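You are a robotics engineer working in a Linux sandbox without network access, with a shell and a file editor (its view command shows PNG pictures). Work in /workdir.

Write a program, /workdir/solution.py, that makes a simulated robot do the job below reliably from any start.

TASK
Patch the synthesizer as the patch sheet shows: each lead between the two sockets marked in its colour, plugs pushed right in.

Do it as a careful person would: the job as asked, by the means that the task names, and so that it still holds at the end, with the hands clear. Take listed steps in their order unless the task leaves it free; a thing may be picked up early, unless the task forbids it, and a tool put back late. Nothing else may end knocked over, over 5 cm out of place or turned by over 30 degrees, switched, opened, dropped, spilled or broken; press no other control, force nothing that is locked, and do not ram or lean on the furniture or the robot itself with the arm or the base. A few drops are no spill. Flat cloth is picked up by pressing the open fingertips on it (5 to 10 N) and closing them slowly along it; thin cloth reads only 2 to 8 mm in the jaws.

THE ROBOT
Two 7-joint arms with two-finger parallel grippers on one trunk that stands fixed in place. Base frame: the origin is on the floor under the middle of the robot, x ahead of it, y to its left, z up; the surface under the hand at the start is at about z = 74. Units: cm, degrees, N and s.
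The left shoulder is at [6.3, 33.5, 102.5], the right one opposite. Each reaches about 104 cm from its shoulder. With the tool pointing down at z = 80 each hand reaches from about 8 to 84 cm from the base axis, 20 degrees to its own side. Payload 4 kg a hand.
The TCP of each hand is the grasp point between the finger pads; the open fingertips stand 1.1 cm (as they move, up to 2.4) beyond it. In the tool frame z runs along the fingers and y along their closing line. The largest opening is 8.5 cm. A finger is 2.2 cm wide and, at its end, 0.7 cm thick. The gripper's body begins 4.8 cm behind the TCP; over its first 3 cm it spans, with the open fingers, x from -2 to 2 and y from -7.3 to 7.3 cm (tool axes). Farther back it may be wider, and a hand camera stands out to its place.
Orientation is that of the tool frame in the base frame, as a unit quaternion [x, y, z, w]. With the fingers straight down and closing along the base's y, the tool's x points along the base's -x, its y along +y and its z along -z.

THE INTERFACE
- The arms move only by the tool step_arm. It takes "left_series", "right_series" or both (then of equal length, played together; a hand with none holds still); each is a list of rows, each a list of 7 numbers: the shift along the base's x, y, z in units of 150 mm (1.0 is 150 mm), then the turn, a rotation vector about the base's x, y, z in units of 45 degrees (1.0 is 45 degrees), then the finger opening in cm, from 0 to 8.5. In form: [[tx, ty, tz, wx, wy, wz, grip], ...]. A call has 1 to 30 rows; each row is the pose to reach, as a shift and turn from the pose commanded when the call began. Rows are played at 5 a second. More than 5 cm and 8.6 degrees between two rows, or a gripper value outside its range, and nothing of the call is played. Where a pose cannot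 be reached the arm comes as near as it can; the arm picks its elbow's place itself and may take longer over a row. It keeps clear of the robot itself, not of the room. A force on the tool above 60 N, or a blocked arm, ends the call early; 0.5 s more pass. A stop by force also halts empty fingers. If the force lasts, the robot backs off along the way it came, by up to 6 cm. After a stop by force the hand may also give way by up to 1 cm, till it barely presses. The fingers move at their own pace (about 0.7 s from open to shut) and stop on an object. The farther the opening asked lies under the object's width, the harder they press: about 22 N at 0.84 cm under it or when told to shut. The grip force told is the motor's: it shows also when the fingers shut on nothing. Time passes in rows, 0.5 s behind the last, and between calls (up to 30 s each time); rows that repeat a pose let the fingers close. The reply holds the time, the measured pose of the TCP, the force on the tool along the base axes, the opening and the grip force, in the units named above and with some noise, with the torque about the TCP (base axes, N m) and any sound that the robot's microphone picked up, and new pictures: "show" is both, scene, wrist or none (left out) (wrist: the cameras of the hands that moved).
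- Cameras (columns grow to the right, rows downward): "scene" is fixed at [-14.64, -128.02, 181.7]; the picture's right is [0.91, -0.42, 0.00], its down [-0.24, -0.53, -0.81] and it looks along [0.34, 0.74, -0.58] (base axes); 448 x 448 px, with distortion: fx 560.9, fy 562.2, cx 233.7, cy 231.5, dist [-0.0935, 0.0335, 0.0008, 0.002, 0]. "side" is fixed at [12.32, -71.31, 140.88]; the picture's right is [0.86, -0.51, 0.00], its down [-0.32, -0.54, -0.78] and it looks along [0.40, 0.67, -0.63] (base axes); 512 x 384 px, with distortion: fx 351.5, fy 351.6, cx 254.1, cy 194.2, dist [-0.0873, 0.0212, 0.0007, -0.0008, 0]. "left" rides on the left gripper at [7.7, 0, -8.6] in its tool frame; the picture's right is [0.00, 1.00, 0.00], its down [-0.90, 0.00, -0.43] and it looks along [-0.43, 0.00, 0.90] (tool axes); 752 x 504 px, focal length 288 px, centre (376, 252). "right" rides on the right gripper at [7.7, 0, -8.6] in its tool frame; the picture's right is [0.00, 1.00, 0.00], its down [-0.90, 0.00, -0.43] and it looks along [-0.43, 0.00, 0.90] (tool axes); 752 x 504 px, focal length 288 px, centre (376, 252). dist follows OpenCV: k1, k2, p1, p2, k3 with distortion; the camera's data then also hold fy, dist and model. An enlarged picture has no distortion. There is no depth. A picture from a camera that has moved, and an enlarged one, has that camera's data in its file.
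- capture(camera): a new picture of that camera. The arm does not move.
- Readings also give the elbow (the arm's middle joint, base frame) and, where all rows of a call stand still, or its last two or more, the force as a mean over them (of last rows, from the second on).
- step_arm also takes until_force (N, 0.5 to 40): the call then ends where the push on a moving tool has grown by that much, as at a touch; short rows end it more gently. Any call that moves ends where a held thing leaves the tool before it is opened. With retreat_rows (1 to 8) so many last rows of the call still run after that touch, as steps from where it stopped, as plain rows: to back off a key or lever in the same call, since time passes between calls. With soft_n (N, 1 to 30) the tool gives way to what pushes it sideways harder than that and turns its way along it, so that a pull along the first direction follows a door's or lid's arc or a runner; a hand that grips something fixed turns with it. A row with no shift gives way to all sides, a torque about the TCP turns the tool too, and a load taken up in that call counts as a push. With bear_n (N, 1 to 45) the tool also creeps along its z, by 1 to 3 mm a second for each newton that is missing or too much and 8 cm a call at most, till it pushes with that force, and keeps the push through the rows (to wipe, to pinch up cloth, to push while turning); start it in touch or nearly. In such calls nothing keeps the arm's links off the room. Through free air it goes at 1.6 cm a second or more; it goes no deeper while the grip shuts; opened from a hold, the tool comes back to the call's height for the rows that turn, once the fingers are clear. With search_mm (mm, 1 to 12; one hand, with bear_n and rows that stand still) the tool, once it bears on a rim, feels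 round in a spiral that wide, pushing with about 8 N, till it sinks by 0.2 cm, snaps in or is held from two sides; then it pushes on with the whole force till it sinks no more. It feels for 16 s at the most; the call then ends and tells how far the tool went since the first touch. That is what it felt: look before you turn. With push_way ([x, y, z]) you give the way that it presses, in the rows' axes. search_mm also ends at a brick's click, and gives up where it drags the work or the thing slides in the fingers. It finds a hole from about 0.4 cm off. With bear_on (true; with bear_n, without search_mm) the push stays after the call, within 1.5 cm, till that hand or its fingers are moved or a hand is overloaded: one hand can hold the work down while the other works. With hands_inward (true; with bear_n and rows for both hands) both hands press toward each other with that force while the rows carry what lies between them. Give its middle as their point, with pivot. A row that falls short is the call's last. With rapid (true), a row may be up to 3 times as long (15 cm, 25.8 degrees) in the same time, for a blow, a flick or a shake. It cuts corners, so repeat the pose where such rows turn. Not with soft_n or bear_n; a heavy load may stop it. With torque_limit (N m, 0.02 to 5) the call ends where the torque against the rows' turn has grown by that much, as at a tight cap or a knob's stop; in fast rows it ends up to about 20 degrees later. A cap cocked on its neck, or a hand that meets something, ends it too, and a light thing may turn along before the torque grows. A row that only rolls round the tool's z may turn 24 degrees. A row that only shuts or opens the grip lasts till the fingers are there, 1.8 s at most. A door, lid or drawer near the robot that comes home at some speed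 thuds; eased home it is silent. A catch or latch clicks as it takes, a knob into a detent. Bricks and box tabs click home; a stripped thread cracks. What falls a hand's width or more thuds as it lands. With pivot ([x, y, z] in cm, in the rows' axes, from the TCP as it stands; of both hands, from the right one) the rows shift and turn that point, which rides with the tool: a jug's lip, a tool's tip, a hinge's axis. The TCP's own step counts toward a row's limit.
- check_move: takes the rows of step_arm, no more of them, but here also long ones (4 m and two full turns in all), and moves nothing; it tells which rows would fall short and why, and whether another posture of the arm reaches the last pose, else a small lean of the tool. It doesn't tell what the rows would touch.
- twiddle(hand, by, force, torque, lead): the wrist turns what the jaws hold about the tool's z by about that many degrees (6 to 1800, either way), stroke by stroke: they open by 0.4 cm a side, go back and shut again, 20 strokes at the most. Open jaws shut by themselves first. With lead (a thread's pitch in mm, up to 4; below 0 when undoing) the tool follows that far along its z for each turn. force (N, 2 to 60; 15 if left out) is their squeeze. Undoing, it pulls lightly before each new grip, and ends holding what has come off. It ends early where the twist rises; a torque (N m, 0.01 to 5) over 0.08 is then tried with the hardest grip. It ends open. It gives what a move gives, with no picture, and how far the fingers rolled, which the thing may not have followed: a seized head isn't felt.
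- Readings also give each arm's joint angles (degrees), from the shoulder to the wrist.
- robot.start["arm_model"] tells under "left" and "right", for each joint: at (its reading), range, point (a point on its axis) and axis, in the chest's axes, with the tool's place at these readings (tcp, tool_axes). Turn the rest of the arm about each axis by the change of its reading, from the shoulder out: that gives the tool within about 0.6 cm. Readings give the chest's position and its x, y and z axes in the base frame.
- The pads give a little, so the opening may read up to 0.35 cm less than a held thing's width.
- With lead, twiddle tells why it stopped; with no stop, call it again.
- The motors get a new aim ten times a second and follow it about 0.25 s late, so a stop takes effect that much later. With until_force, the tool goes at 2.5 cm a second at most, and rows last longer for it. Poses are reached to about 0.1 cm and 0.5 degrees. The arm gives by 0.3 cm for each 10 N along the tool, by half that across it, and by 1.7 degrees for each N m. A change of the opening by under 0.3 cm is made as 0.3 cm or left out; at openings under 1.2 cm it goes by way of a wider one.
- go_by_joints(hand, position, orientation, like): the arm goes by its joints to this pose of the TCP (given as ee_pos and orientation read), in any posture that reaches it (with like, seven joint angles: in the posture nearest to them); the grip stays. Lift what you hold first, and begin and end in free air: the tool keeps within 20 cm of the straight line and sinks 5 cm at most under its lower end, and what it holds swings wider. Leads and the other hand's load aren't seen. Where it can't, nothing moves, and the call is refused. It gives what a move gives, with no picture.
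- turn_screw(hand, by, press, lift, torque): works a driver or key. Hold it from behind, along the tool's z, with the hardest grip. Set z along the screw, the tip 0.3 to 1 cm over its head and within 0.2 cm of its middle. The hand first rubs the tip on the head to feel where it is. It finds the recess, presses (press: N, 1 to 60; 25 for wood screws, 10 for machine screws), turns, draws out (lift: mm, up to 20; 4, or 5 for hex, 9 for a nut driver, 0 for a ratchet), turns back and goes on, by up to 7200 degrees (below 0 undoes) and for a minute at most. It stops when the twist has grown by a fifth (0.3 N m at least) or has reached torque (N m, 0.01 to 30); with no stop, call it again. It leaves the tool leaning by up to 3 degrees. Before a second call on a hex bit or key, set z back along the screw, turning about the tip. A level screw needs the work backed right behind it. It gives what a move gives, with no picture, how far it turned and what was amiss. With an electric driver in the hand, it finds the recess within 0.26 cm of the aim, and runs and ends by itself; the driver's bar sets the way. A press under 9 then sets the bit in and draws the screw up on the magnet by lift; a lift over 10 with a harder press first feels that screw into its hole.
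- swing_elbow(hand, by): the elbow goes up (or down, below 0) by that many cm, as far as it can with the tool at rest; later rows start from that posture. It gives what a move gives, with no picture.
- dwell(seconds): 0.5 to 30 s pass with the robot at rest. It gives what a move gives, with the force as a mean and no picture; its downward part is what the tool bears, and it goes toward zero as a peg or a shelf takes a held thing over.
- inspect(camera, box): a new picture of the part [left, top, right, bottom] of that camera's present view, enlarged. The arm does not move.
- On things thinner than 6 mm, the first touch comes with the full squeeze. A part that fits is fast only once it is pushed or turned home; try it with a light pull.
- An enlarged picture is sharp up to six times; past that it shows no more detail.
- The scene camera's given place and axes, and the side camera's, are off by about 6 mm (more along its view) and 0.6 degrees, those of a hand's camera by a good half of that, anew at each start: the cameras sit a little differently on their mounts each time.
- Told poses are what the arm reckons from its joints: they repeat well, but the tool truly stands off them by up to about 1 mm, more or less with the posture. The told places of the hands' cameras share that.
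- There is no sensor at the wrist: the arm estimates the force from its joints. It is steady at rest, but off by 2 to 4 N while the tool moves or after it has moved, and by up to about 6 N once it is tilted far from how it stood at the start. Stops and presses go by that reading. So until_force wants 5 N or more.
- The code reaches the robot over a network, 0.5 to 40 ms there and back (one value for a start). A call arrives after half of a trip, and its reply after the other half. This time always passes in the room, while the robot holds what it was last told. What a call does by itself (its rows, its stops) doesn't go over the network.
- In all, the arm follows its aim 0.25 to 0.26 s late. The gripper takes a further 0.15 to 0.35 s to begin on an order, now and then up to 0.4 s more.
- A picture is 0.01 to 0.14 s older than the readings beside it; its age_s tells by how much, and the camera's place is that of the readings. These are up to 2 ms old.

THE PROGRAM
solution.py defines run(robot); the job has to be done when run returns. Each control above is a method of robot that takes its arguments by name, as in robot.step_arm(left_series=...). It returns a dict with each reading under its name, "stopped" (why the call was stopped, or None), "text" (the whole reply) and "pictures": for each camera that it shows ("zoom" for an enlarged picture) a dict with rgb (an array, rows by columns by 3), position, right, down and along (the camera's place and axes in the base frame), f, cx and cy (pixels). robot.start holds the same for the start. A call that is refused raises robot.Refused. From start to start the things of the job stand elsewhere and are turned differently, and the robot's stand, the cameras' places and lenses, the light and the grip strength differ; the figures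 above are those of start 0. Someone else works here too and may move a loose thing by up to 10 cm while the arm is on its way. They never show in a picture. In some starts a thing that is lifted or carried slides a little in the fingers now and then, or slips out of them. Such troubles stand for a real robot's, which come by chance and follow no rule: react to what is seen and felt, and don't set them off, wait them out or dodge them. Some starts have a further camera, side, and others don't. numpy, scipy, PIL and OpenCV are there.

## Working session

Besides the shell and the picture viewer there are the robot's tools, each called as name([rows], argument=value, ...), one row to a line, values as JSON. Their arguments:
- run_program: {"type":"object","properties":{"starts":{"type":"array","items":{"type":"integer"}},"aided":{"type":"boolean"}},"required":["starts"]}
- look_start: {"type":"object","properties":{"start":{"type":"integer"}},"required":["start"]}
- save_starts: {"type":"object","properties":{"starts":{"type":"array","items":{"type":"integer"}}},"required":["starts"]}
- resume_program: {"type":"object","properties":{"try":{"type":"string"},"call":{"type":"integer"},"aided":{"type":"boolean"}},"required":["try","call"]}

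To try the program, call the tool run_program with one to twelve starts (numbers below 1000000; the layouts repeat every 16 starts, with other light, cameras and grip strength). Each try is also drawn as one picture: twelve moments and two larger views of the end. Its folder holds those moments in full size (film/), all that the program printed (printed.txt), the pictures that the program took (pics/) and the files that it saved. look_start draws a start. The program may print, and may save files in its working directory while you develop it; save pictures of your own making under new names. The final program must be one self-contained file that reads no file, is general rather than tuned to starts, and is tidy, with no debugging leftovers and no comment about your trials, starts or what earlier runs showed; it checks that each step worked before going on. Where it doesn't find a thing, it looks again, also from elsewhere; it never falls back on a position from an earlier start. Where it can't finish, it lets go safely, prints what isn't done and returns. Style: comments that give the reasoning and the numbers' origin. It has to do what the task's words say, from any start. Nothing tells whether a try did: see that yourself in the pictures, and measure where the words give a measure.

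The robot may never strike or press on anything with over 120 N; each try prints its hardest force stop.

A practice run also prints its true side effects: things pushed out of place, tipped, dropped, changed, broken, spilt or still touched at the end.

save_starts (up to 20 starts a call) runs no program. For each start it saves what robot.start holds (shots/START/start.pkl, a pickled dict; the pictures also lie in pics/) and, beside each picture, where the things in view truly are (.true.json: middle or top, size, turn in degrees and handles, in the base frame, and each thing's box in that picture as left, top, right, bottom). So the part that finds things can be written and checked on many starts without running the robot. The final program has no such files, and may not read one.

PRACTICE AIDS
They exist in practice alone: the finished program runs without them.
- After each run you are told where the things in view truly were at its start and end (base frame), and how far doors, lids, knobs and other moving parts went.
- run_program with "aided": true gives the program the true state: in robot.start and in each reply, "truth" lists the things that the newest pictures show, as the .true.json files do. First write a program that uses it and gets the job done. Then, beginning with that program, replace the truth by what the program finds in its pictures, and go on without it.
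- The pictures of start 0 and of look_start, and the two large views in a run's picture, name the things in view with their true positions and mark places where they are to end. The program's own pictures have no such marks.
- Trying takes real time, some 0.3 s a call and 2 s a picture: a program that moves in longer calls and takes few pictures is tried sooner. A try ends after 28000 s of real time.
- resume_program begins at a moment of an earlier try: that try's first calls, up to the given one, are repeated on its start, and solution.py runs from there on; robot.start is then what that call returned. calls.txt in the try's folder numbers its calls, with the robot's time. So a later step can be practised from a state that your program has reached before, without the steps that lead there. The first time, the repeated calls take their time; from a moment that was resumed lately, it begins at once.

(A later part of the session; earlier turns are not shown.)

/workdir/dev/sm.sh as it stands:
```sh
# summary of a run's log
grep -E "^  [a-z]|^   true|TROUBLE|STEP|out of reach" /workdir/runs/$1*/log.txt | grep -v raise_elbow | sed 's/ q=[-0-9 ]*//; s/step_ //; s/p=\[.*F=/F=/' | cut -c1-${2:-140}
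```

```bash
cd /workdir/dev; sh sm.sh 012 120 | head -64; sh sm.sh 012 | grep -E "depth|searched|pushed|front|TROUBLE|rings" | awk '{printf "%s %.2f; ", $1, $2}'; ls ../runs/012_start0 ../runs/012_start0/film; ls ../runs/012_start0/pics/*left.png | tail -1
```

```text
  touch 79.19
  rings 12 0.8396015763282776
  rings 12 0.7076910734176636
  rings 12 0.6688560843467712
  rings 11 0.6401591897010803
  mount left [-0.22394, 0.17554, -0.42991, -0.00386, 0.00106, 0.00114] [44.04 33.76 79.17] -16.666781613349478 0.1777957
  rings 12 0.7490819096565247
  rings 12 0.6805806756019592
  rings 11 0.6053740382194519
  mount right [0.39087, -0.19366, 0.54363, -0.00031, 0.00663, -0.00286] [44.11 33.75 79.2 ] -16.67164738591208 0.1306670
STEP yellow pick
  found [(np.float64(0.85), array([ 34.11, -17.07,  75.11]), 180), (np.float64(0.85), array([ 34.14, -13.25,  75.16]), -
  plug [ 34.01 -12.97  74.79] [-1.   -0.01  0.  ] 0.9171597633136095
   true [37.6, -13.0, 74.7] 90.0 90 err [0.11 0.05 0.08] est tilt 90.1 bearing -180
STEP yellow hand_over_first
  handing [-0.06  0.07 -0.12] 0.34178059953605944 0.7961672473867596
   true [46.1, -11.0, 114.2] 92.0 45 err [-0.12  0.08  0.02] est tilt 44.8 bearing -90
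STEP yellow catch
  hanging [ 0.56 -0.19 -0.6 ] 0.9056047197640118
   true [44.3, -8.2, 88.0] -19.0 2 err [ 0.01 -0.04  0.04] est tilt 2.4 bearing -56
STEP yellow plug_first
  rings 11
  front 3.0800000000000023
   true [46.8, 22.0, 103.5] 171.0 25 err [-0.09  0.03  0.03] est tilt 24.9 bearing -9
  ring [390.18 187.89] [-0.03 -0.06  0.  ]
   true [46.1, 22.1, 85.7] -179.0 0 err [-0.13 -0.06  0.14] est tilt 0.4 bearing 71
  touch [-0.18  0.   -0.2 ] [1.76 0.   6.11]
  depth 0.14085540800638796
  searched 1.8666704494374216 [-0.13  0.01 -1.87]
  pushed 3.027719883794731
STEP yellow hand_over_second
  handing [-0.11  0.11 -0.21] 1.167302403647367 0.9476439790575916
   true [42.0, 9.7, 94.8] -13.0 47 err [-0.13  0.06 -0.12] est tilt 47.0 bearing -90
STEP yellow plug_second
  rings 6
  front None
   true [42.9, 29.2, 98.5] 132.0 20 err [-0.06 -0.1  -0.01] est tilt 20.2 bearing 59
  ring [393.03 187.79] [ 0.08 -0.08  0.  ]
   true [42.6, 28.9, 85.9] 131.0 0 err [-0.08 -0.19 -0.03] est tilt 0.2 bearing -71
  touch [-0.01 -0.02 -0.02] [1.77 0.06 6.16]
  depth 1.018578551467911
  pushed 3.76861240988309
STEP green pick
  found [(np.float64(0.83), array([31.07, -9.65, 74.2 ]), -180), (np.float64(0.78), array([31.04, -5.68, 74.27]), -180)]
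  plug [31.34 -9.79 74.69] [-1.   -0.03  0.  ] 0.9190751445086706
   true [34.8, -9.7, 74.7] -89.0 90 err [ 0.24  0.02 -0.03] est tilt 90.2 bearing -178
STEP green hand_over_first
  handing [ 0.02 -0.06 -0.24] 0.776155634862016 0.7240773286467487
   true [46.0, -11.2, 114.1] 89.0 45 err [-0.06  0.06 -0.05] est tilt 45.5 bearing -90
STEP green catch
  hanging [ 0.51 -0.43 -0.53] 0.924924924924925
   true [44.2, -8.4, 88.0] -21.0 2 err [ 0.03 -0.21  0.06] est tilt 2.5 bearing -27
STEP green plug_first
  rings 9
  front 3.1000000000000023
   true [45.3, 16.9, 103.6] 169.0 25 err [-0.11  0.06 -0.08] est tilt 24.9 bearing -9
  ring [388.88 187.67] [-0.06 -0.04  0.  ]
   true [44.6, 16.9, 85.7] 139.0 0 err [-0.12  0.06  0.16] est tilt 0.2 bearing 52
  touch [-0.1   0.08 -0.15] [1.76 0.   6.14]
  depth 0.12870939138421988
  searched 1.702654541999948 [-0.05  0.12 -1.7 ]
  pushed 3.832955144022577
STEP green hand_over_second
  handing [-0.07  0.34 -0.27] 2.729393941179149 0.874113475177305
rings 12.00; rings 12.00; rings 12.00; rings 11.00; rings 12.00; rings 12.00; rings 11.00; rings 11.00; front 3.08; depth 0.14; searched 1.87; pushed 3.03; rings 6.00; front 0.00; depth 1.02; pushed 3.77; rings 9.00; front 3.10; depth 0.13; searched 1.70; pushed 3.83; rings 7.00; front 3.04; depth 1.10; pushed 3.77; rings 5.00; front 3.04; depth 1.15; pushed 2.26; pushed 3.81; rings 6.00; front 3.02; depth 1.11; pushed 3.94; rings 2.00; front 3.14; depth 0.11; searched 1.16; pushed 3.69; rings 3.00; front 3.02; depth 1.31; pushed 3.76; rings 3.00; front 3.10; depth 1.08; pushed 3.82; rings 0.00; front 2.96; depth 1.22; pushed 3.78; ../runs/012_start0:
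calls.txt
film
film.png
log.txt
pics
printed.txt
rec_044_lying.pkl
rec_057_handing.pkl
rec_070_hanging.pkl
rec_094_handing.pkl
rec_129_lying.pkl
rec_142_handing.pkl
rec_155_hanging.pkl
rec_180_handing.pkl
rec_212_lying.pkl
rec_222_handing.pkl
rec_235_hanging.pkl
rec_263_handing.pkl
rec_297_lying.pkl
rec_307_handing.pkl
rec_320_hanging.pkl
rec_345_handing.pkl
rec_377_lying.pkl
rec_390_handing.pkl
rec_403_hanging.pkl
rec_427_handing.pkl
solution.py

../runs/012_start0/film:
00_0s.png
01_29s.png
02_73s.png
03_109s.png
04_157s.png
05_212s.png
06_309s.png
07_392s.png
08_552s.png
09_686s.png
10_908s.png
11_1006s.png
../runs/012_start0/pics/501_left.png
```

View /workdir/runs/012_start0/film.png

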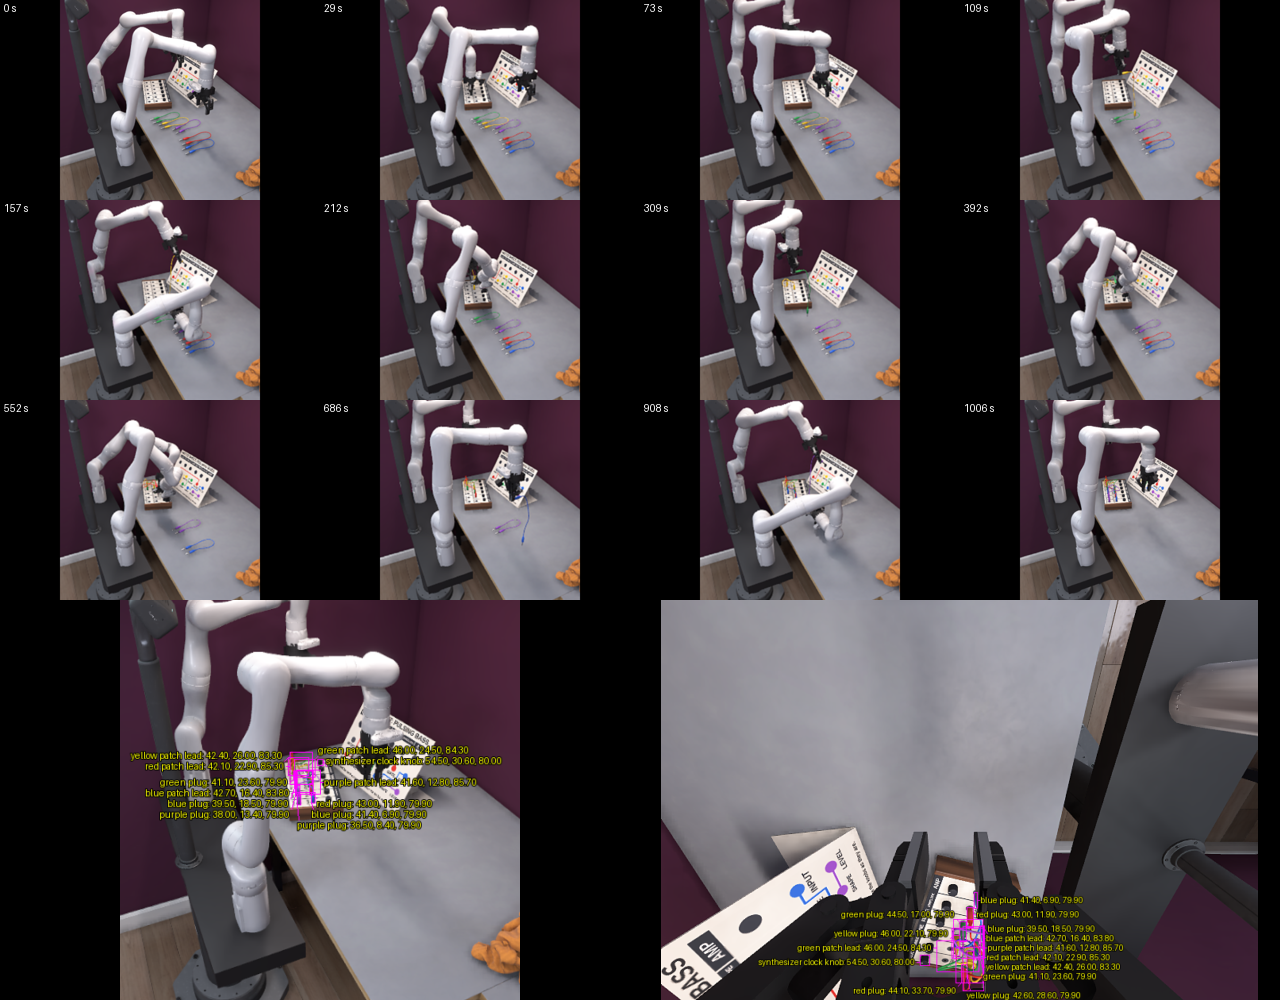

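run_program(starts=[1,3,6,8], aided=true)

```text
start 1: the program ran to its end; ended at 1029 s after 465 calls; force stops 0; side effects: none; picture: runs/013_start1/film.png
truly, at the start (base frame, cm): red patch lead middle [50.2, -30.3, 74.3]; red plug middle [38.8, -30.1, 74.7], turned -104.0 degrees; red plug middle [39.8, -26.2, 74.7], turned 77.0 degrees; yellow patch lead middle [43.7, -10.0, 74.3]; yellow plug middle [32.6, -12.0, 74.7], turned -90.0 degrees; yellow plug middle [32.6, -8.0, 74.7], turned 90.0 degrees; green patch lead middle [49.3, 4.4, 74.3]; green plug middle [39.2, -0.6, 74.7], turned -74.0 degrees; green plug middle [38.1, 3.2, 74.7], turned 106.0 degrees; blue patch lead middle [49.1, -36.9, 74.3]; blue plug middle [37.9, -38.0, 74.7], turned -92.0 degrees; blue plug middle [38.0, -34.0, 74.7], turned 88.0 degrees; purple patch lead middle [43.7, -16.8, 74.3]; purple plug middle [32.6, -18.8, 74.7], turned -90.0 degrees; purple plug middle [32.6, -14.8, 74.7], turned 90.0 degrees; synthesizer amp knob middle [46.8, 12.0, 80.0], turned to 135.0 degrees (shut 0.0, open 270.0)
truly, at the end (base frame, cm): red patch lead middle [35.5, 26.8, 85.6]; red plug middle [40.9, 16.9, 79.9], turned 151.0 degrees; red plug middle [34.2, 37.7, 79.9], turned 141.0 degrees; yellow patch lead middle [37.4, 29.7, 91.1]; yellow plug middle [34.6, 32.4, 79.9], turned -37.0 degrees; yellow plug middle [40.1, 27.5, 80.1], turned 180.0 degrees; green patch lead middle [35.4, 28.7, 83.5]; green plug middle [40.5, 22.2, 79.9], turned 154.0 degrees; green plug middle [34.9, 27.1, 79.9], turned -48.0 degrees; blue patch lead middle [41.9, 20.4, 85.4]; blue plug middle [41.3, 11.6, 79.9], turned 149.0 degrees; blue plug middle [35.3, 21.8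, 79.9], turned -65.0 degrees; purple patch lead middle [34.0, 17.7, 82.2]; purple plug middle [36.1, 11.3, 79.9], turned 153.0 degrees; purple plug middle [35.7, 16.5, 79.9], turned -58.0 degrees; synthesizer clock knob middle [45.0, 38.5, 80.0], turned to 135.0 degrees (shut 0.0, open 270.0)
truly, parts that move: synthesizer amp knob turns from 0 (shut) to 270 (open) degrees: 135 at the start, 135 to 135 on the way, 135 at the end; synthesizer filter knob turns from 0 (shut) to 270 (open) degrees: 135 at the start, 135 to 135 on the way, 135 at the end; synthesizer envelope knob turns from 0 (shut) to 270 (open) degrees: 135 at the start, 135 to 135 on the way, 135 at the end; synthesizer tone knob turns from 0 (shut) to 270 (open) degrees: 135 at the start, 135 to 135 on the way, 135 at the end; synthesizer clock knob turns from 0 (shut) to 270 (open) degrees: 135 at the start, 135 to 135 on the way, 135 at the end; synthesizer wobble knob turns from 0 (shut) to 270 (open) degrees: 135 at the start, 135 to 135 on the way, 135 at the end
green lead: the free plug was not seen hanging

start 3: the program crashed; ended at 720 s after 326 calls; force stops 0; side effects: red lead b is still touched; picture: runs/013_start3/film.png
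truly, at the start (base frame, cm): red patch lead middle [44.5, -25.9, 74.3]; red plug middle [33.7, -29.8, 74.7], turned -84.0 degrees; red plug middle [33.3, -25.9, 74.7], turned 96.0 degrees; yellow patch lead middle [48.7, -5.2, 74.5]; yellow plug middle [37.6, -6.9, 74.7], turned -90.0 degrees; yellow plug middle [37.6, -3.0, 74.7], turned -90.0 degrees; green patch lead middle [58.0, -3.1, 74.3]; green plug middle [46.9, -4.9, 74.7], turned -91.0 degrees; green plug middle [46.9, -1.0, 74.7], turned 90.0 degrees; blue patch lead middle [53.7, -31.4, 74.3]; blue plug middle [42.6, -33.4, 74.7], turned -90.0 degrees; blue plug middle [42.7, -29.7, 74.7], turned 93.0 degrees; purple patch lead middle [48.7, -11.8, 74.3]; purple plug middle [37.6, -13.8, 74.7], turned -90.0 degrees; purple plug middle [37.6, -9.8, 74.7], turned 90.0 degrees; synthesizer amp knob middle [51.7, 17.3, 80.0], turned to 135.0 degrees (shut 0.0, open 270.0)
truly, at the end (base frame, cm): red patch lead middle [43.3, -2.7, 104.2]; red plug middle [43.5, -4.4, 86.9], turned -129.0 degrees; red plug middle [45.7, -8.2, 114.6], turned 133.0 degrees; yellow patch lead middle [34.5, 34.3, 90.8]; yellow plug middle [32.5, 35.7, 80.0], turned -39.0 degrees; yellow plug middle [39.0, 32.3, 79.9], turned 169.0 degrees; green patch lead middle [34.4, 31.9, 83.3]; green plug middle [40.6, 27.2, 80.0], turned 147.0 degrees; green plug middle [34.1, 30.7, 79.9], turned -60.0 degrees; blue patch lead middle [53.7, -31.4, 74.3]; blue plug middle [42.6, -33.4, 74.7], turned -90.0 degrees; blue plug middle [42.7, -29.7, 74.7], turned 93.0 degrees; purple patch lead middle [48.7, -11.8, 74.3]; purple plug middle [37.6, -13.8, 74.7], turned -90.0 degrees; purple plug middle [37.6, -9.8, 74.7], turned 90.0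 degrees
truly, parts that move: synthesizer amp knob turns from 0 (shut) to 270 (open) degrees: 135 at the start, 135 to 135 on the way, 135 at the end; synthesizer filter knob turns from 0 (shut) to 270 (open) degrees: 135 at the start, 135 to 135 on the way, 135 at the end; synthesizer envelope knob turns from 0 (shut) to 270 (open) degrees: 135 at the start, 135 to 135 on the way, 135 at the end; synthesizer clock knob turns from 0 (shut) to 270 (open) degrees: 135 at the start, 135 to 135 on the way, 135 at the end; synthesizer tone knob turns from 0 (shut) to 270 (open) degrees: 135 at the start, 135 to 135 on the way, 135 at the end; synthesizer wobble knob turns from 0 (shut) to 270 (open) degrees: 135 at the start, 135 to 135 on the way, 135 at the end
red lead: the synthesizer has been moved
red lead: the synthesizer has been moved
red lead: the left hand fell short of [ 42.2  22.1 103.2 159.9   0. ]
red lead: the free plug was not seen hanging
red lead: the free plug was not seen hanging
Traceback (most recent call last):
  File "solution.py", line 1382, in patch_lead
    step(colour)
    ~~~~^^^^^^^^
  File "solution.py", line 1131, in catch
    raise Trouble("the free plug was not seen hanging")
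<run_path>.Trouble: the free plug was not seen hanging

During handling of the above exception, another exception occurred:

Traceback (most recent call last):
  File "solution.py", line 1395, in run
    job.patch_lead(colour)
    ~~~~~~~~~~~~~~^^^^^^^^
  File "solution.py", line 1388, in patch_lead
    self.start_afresh(colour)
    ~~~~~~~~~~~~~~~~~^^^^^^^^
  File "solution.py", line 1360, in start_afresh
    self.lay_down(holding[0])
    ~~~~~~~~~~~~~^^^^^^^^^^^^
  File "solution.py", line 1326, in lay_down
    hand.travel(spot + (10, 0, 38), 90 if hand is self.left else 180)
    ~~~~~~~~~~~^^^^^^^^^^^^^^^^^^^^^^^^^^^^^^^^^^^^^^^^^^^^^^^^^^^^^^
  File "solution.py", line 748, in travel
    self.move(position, yaw, lean)
    ~~~~~~~~~^^^^^^^^^^^^^^^^^^^^^
  File "solution.py", line 735, in move
    return self.rig.move({self: self.pose(position, yaw, lean)}, **options)
           ~~~~~~~~~~~~~^^^^^^^^^^^^^^^^^^^^^^^^^^^^^^^^^^^^^^^^^^^^^^^^^^^
  File "solution.py", line 665, in move
    raise Trouble(f"the {hand.name} hand fell short of {(start + way).round(1)}")
<run_path>.Trouble: the left hand fell short of [ 47.1 -25.5 112.   90.    0. ]

start 6: the program crashed; ended at 862 s after 396 calls; force stops 1, the hardest at 64 N; side effects: blue lead is still touched; picture: runs/013_start6/film.png
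truly, at the start (base frame, cm): red patch lead middle [37.5, -27.0, 74.3]; red plug middle [26.9, -30.9, 74.7], turned -80.0 degrees; red plug middle [26.2, -26.9, 74.7], turned 100.0 degrees; yellow patch lead middle [43.7, -10.0, 74.3]; yellow plug middle [32.6, -12.0, 74.7], turned -90.0 degrees; yellow plug middle [32.6, -8.0, 74.7], turned 90.0 degrees; green patch lead middle [49.7, -2.7, 74.3]; green plug middle [38.5, -4.1, 74.7], turned -93.0 degrees; green plug middle [38.7, -0.2, 74.7], turned 88.0 degrees; blue patch lead middle [51.0, -36.4, 74.3]; blue plug middle [39.8, -37.9, 74.7], turned -93.0 degrees; blue plug middle [40.0, -33.9, 74.7], turned 88.0 degrees; purple patch lead middle [44.2, -17.6, 74.3]; purple plug middle [33.0, -19.3, 74.7], turned -92.0 degrees; purple plug middle [33.1, -15.4, 74.7], turned 89.0 degrees; synthesizer amp knob middle [46.9, 7.4, 80.0], turned to 135.0 degrees (shut 0.0, open 270.0)
truly, at the end (base frame, cm): red patch lead middle [38.7, 23.9, 85.7]; red plug middle [41.9, 13.3, 79.9], turned 139.0 degrees; red plug middle [38.9, 34.9, 79.9], turned 129.0 degrees; yellow patch lead middle [38.5, 21.8, 83.9]; yellow plug middle [38.4, 29.6, 79.9], turned -58.0 degrees; yellow plug middle [43.0, 23.8, 80.0], turned -167.0 degrees; green patch lead middle [38.4, 25.8, 83.5]; green plug middle [42.5, 18.5, 79.9], turned 156.0 degrees; green plug middle [37.8, 24.3, 79.9], turned -55.0 degrees; blue patch lead middle [38.8, 13.7, 91.0]; blue plug middle [37.3, 19.0, 80.0], turned -61.0 degrees; blue plug middle [41.4, 8.0, 80.0], turned 153.0 degrees; purple patch lead middle [44.2, -17.6, 74.3]; purple plug middle [33.0, -19.3, 74.7], turned -92.0 degrees; purple plug middle [33.1, -15.4, 74.7], turned 89.0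 degrees; synthesizer middle [43.5, 21.1, 76.8], turned -96.0 degrees
truly, parts that move: synthesizer amp knob turns from 0 (shut) to 270 (open) degrees: 135 at the start, 135 to 135 on the way, 135 at the end; synthesizer tone knob turns from 0 (shut) to 270 (open) degrees: 135 at the start, 135 to 135 on the way, 135 at the end; synthesizer filter knob turns from 0 (shut) to 270 (open) degrees: 135 at the start, 135 to 135 on the way, 135 at the end; synthesizer envelope knob turns from 0 (shut) to 270 (open) degrees: 135 at the start, 135 to 135 on the way, 135 at the end; synthesizer clock knob turns from 0 (shut) to 270 (open) degrees: 135 at the start, 135 to 135 on the way, 135 at the end; synthesizer wobble knob turns from 0 (shut) to 270 (open) degrees: 135 at the start, 135 to 135 on the way, 135 at the end
red lead: the plug was not seen in the right hand
blue lead: the left hand is caught in a loop
Traceback (most recent call last):
  File "solution.py", line 1382, in patch_lead
    step(colour)
    ~~~~^^^^^^^^
  File "solution.py", line 1225, in plug_second
    self.insert(socket)
    ~~~~~~~~~~~^^^^^^^^
  File "solution.py", line 1268, in insert
    self.withdraw()
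    ~~~~~~~~~~~~~^^
  File "solution.py", line 1296, in withdraw
    raise Trouble("the left hand is caught in a loop")
<run_path>.Trouble: the left hand is caught in a loop

During handling of the above exception, another exception occurred:

Traceback (most recent call last):
  File "solution.py", line 1395, in run
    job.patch_lead(colour)
    ~~~~~~~~~~~~~~^^^^^^^^
  File "solution.py", line 1386, in patch_lead
    self.back_off()
    ~~~~~~~~~~~~~^^
  File "solution.py", line 1340, in back_off
    self.withdraw()
    ~~~~~~~~~~~~~^^
  File "solution.py", line 1296, in withdraw
    raise Trouble("the left hand is caught in a loop")
<run_path>.Trouble: the left hand is caught in a loop

start 8: the program ran to its end; ended at 2670 s after 1219 calls; force stops 1, the hardest at 60 N; side effects: none; picture: runs/013_start8/film.png
truly, at the start (base frame, cm): red patch lead middle [54.0, -32.2, 74.3]; red plug middle [43.0, -29.8, 74.7], turned -117.0 degrees; red plug middle [44.5, -26.1, 74.7], turned 68.0 degrees; yellow patch lead middle [43.7, -10.0, 74.3]; yellow plug middle [32.6, -12.0, 74.7], turned -90.0 degrees; yellow plug middle [32.6, -8.0, 74.7], turned 90.0 degrees; green patch lead middle [40.5, 4.2, 74.3]; green plug middle [31.8, -3.1, 74.7], turned -58.0 degrees; green plug middle [29.8, 0.2, 74.7], turned 122.0 degrees; blue patch lead middle [40.4, -32.3, 74.3]; blue plug middle [31.2, -38.8, 74.7], turned -65.0 degrees; blue plug middle [29.5, -35.2, 74.7], turned 116.0 degrees; purple patch lead middle [44.4, -17.8, 74.3]; purple plug middle [33.3, -19.3, 74.7], turned -93.0 degrees; purple plug middle [33.4, -15.4, 74.7], turned 88.0 degrees; synthesizer amp knob middle [48.5, 12.9, 80.1], turned to 135.0 degrees (shut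 0.0, open 270.0)
truly, at the end (base frame, cm): red patch lead middle [38.4, -30.5, 75.4]; red plug middle [46.0, -25.3, 74.7], turned -2.0 degrees; red plug middle [44.6, -28.4, 75.0], turned -138.0 degrees; yellow patch lead middle [35.9, 33.7, 83.5]; yellow plug middle [38.3, 26.8, 80.0], turned 174.0 degrees; yellow plug middle [32.0, 30.7, 79.9], turned -44.0 degrees; green patch lead middle [22.6, 0.3, 75.4]; green plug middle [29.8, 2.1, 74.7], turned -9.0 degrees; green plug middle [30.2, 3.6, 75.8], turned -138.0 degrees; blue patch lead middle [21.1, -43.3, 75.4]; blue plug middle [28.4, -39.0, 74.7], turned -105.0 degrees; blue plug middle [27.0, -40.1, 74.7], turned 75.0 degrees; purple patch lead middle [44.3, -18.3, 74.3]; purple plug middle [33.3, -19.4, 74.7], turned -94.0 degrees; purple plug middle [33.2, -17.9, 74.7], turned 97.0 degrees; synthesizer clock knob middle [41.3, 38.4, 80.0], turned to 135.0 degrees (shut 0.0, open 270.0)
truly, parts that move: synthesizer amp knob turns from 0 (shut) to 270 (open) degrees: 135 at the start, 135 to 135 on the way, 135 at the end; synthesizer filter knob turns from 0 (shut) to 270 (open) degrees: 135 at the start, 135 to 135 on the way, 135 at the end; synthesizer tone knob turns from 0 (shut) to 270 (open) degrees: 135 at the start, 135 to 135 on the way, 135 at the end; synthesizer envelope knob turns from 0 (shut) to 270 (open) degrees: 135 at the start, 135 to 135 on the way, 135 at the end; synthesizer clock knob turns from 0 (shut) to 270 (open) degrees: 135 at the start, 135 to 135 on the way, 135 at the end; synthesizer wobble knob turns from 0 (shut) to 270 (open) degrees: 135 at the start, 135 to 135 on the way, 135 at the end
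green lead: the lead is caught on something
green lead: the pin did not find the socket
green lead: the pin did not find the socket
green lead: the pin did not find the socket
green lead: the plug has turned too far in the fingers
green lead: the plug has turned too far in the fingers
green lead: the plug was not seen in the right hand
green lead: the plug was not seen in the right hand
green lead: the plug was not seen in the right hand
green lead: the plug was not seen in the right hand
green lead: the pin did not find the socket
green lead: the plug has turned too far in the fingers
red lead: the pin did not find the socket
red lead: the pin did not find the socket
red lead: the pin did not find the socket
red lead: the pin did not find the socket
red lead: the plug has turned too far in the fingers
red lead: the plug has turned too far in the fingers
red lead: no loose plug was found
red lead: no loose plug was found
red lead: no loose plug was found
red lead: no loose plug was found
red lead: no loose plug was found
red lead: no loose plug was found
blue lead: the pin did not find the socket
blue lead: the pin did not find the socket
blue lead: the pin did not find the socket
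blue lead: the pin did not find the socket
blue lead: the plug has turned too far in the fingers
blue lead: the plug has turned too far in the fingers
blue lead: the pin did not find the socket
blue lead: the pin did not find the socket
blue lead: the plug was not seen in the right hand
blue lead: the plug was not seen in the right hand
blue lead: the plug was not seen again from close by
blue lead: the plug was not seen again from close by
purple lead: no loose plug was found
purple lead: the plug was not seen again from close by
purple lead: the fingers came down on something
purple lead: no loose plug was found
purple lead: the plug was not seen again from close by
purple lead: the plug was not seen again from close by
purple lead: the plug was not seen again from close by
purple lead: the fingers came down on something
purple lead: the fingers came down on something
purple lead: the right hand fell short of [ 32.6 -22.3  95.6 374.6   0. ]
purple lead: the plug was not seen again from close by
purple lead: the plug was not seen again from close by
```

```bash
cd /workdir/dev; ls; wc -l p*.py hooks.py; cat p1_geom.py
```

```text
build.sh
e1.py
e2.py
e3.py
e4.py
hooks.py
lib0.py
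old_p6.py
p1_geom.py
p2_panel.py
p3_plug.py
p4_sheet.py
p5_hand.py
p6_task.py
sm.sh
t2.py
t3.py
t4.py
t5.py
t6.py
t7.py
t8.py
t_col.py
t_panel.py
t_plug.py
t_prof.py
ut.py
zz.py
  135 p1_geom.py
  160 p2_panel.py
  219 p3_plug.py
   94 p4_sheet.py
  187 p5_hand.py
  562 p6_task.py
   40 hooks.py
 1397 total
import collections
import itertools

import cv2
import numpy as np
from scipy import ndimage
from scipy.optimize import least_squares
from scipy.spatial.transform import Rotation

# ---------------------------------------------------------------------------
# Sizes (cm), measured on rectified close-ups of the things themselves
# ---------------------------------------------------------------------------
TABLE_Z = 74.0              # from the task; only the first guess
PANEL_HEIGHT = 5.2          # the panel above the table
COLUMNS, COLUMN_PITCH, ROW_PITCH = 6, 5.3, 5.2
SOCKETS = [(c, r) for r in (0, 1) for c in range(COLUMNS)]   # row 0 is in front
RING_RADIUS = 0.94          # the dark ring printed round each socket
KNOB_ROW = 10.8             # the knobs behind the front row
CASE = (-4.0, 30.5, -3.9, 15.9)     # left, right, front, back, from socket (0, 0)

# A plug, along its axis from the tip: steel pin, coloured barrel, tapered tail.
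PIN_END, BARREL_END, PLUG_END = 3.0, 6.2, 7.4
PIN_RADIUS, BARREL_RADIUS, CABLE_RADIUS = 0.31, 0.7, 0.2
CABLE_LENGTH = 29.0

FINGERTIP = 2.4             # nearly shut fingertips beyond the TCP (from the task)
CAMERA_PLACE = np.array([7.7, 0.0, -8.6])   # in the tool frame (from the task)

HAND_LENGTH = 31.0          # wrist joint to TCP (from the arm model)
# Shoulder to wrist: links of 42.1 and 31.4 give 24.3 to 73.5 between the elbow's stops.
WRIST_REACH = (26.0, 71.0)

UP = np.array([0.0, 0.0, 1.0])


class Trouble(Exception):
    """A step did not work; the caller looks again and retries."""


# ---------------------------------------------------------------------------
# Geometry
# ---------------------------------------------------------------------------
def unit(v):
    v = np.asarray(v, float)
    return v / np.linalg.norm(v)


def heading(degrees):
    return np.array([np.cos(np.radians(degrees)), np.sin(np.radians(degrees)), 0.0])


def bearing(v):
    return float(np.degrees(np.arctan2(v[1], v[0])))


def wrap(degrees, lowest=-180.0):
    return (degrees - lowest) % 360.0 + lowest


def turn(axis, degrees):
    return Rotation.from_rotvec(unit(axis) * np.radians(degrees)).as_matrix()


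def angle_between(a, b):
    return float(np.degrees(np.arccos(np.clip(unit(a) @ unit(b), -1, 1))))


def attitude(yaw, lean=0.0):
    """Tool axes. Upright at yaw 0 the camera is on the robot's side; a
    positive lean tips the hand over toward its camera."""
    return turn(UP, yaw) @ turn([0, 1, 0], -lean) @ np.diag([-1.0, 1.0, -1.0])


class View:
    """A picture with its pinhole camera. `mount` is the camera's seating
    error: a shift (cm) and a turn (radians) in the camera's own axes."""

    def __init__(self, picture, mount=np.zeros(6)):
        self.picture = picture
        self.rgb = picture["rgb"]
        self.f = picture["f"]
        self.centre = np.array([picture["cx"], picture["cy"]], float)
        told = np.column_stack([picture["right"], picture["down"], picture["along"]])
        self.position = np.asarray(picture["position"], float) + told @ mount[:3]
        self.axes = told @ Rotation.from_rotvec(mount[3:]).as_matrix()

    def project(self, points):
        local = (np.asarray(points, float) - self.position) @ self.axes
        # Points behind the camera are thrown far outside the picture.
        return self.centre + self.f * local[..., :2] / np.maximum(local[..., 2:], 1e-2)

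    def ray(self, pixel):
        flat = (np.asarray(pixel, float) - self.centre) / self.f
        return np.concatenate([flat, np.ones_like(flat[..., :1])], -1) @ self.axes.T

    def on_level(self, pixel, z):
        ray = self.ray(pixel)
        return self.position + ray * (z - self.position[2]) / ray[..., 2:]

    def shows(self, points, margin=0):
        pixel = self.project(points)
        size = np.array(self.rgb.shape[1::-1])
        return np.all((pixel >= margin) & (pixel <= size - 1 - margin), -1)

    def sample(self, image, points, outside=0):
        """The values of `image` at a two-dimensional array of points."""
        pixel = np.clip(self.project(points), -1e4, 1e4).astype(np.float32)
        return cv2.remap(image, pixel[..., 0], pixel[..., 1], cv2.INTER_LINEAR,
                         borderMode=cv2.BORDER_CONSTANT, borderValue=outside)

    def grey(self):
        return self.rgb.astype(np.float32).mean(2)


def lattice(origin, across, along, xs, ys):
    """Points origin + x * across + y * along, one row for each y."""
    return origin + xs[None, :, None] * across + ys[:, None, None] * along


def disc(radius):
    size = 2 * int(round(radius)) + 1
    return cv2.getStructuringElement(cv2.MORPH_ELLIPSE, (size, size))


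def peak(score):
    """Column and row of the highest value, refined by a parabola, and the value."""
    row, column = np.unravel_index(np.argmax(score), score.shape)
    place = np.array([column, row], float)
    for k, (line, i) in enumerate(((score[row], column), (score[:, column], row))):
        if 0 < i < len(line) - 1:
            bend = line[i - 1] - 2 * line[i] + line[i + 1]
            if bend < 0:
                place[k] += 0.5 * (line[i - 1] - line[i + 1]) / bend
    return place, float(score[row, column])
```

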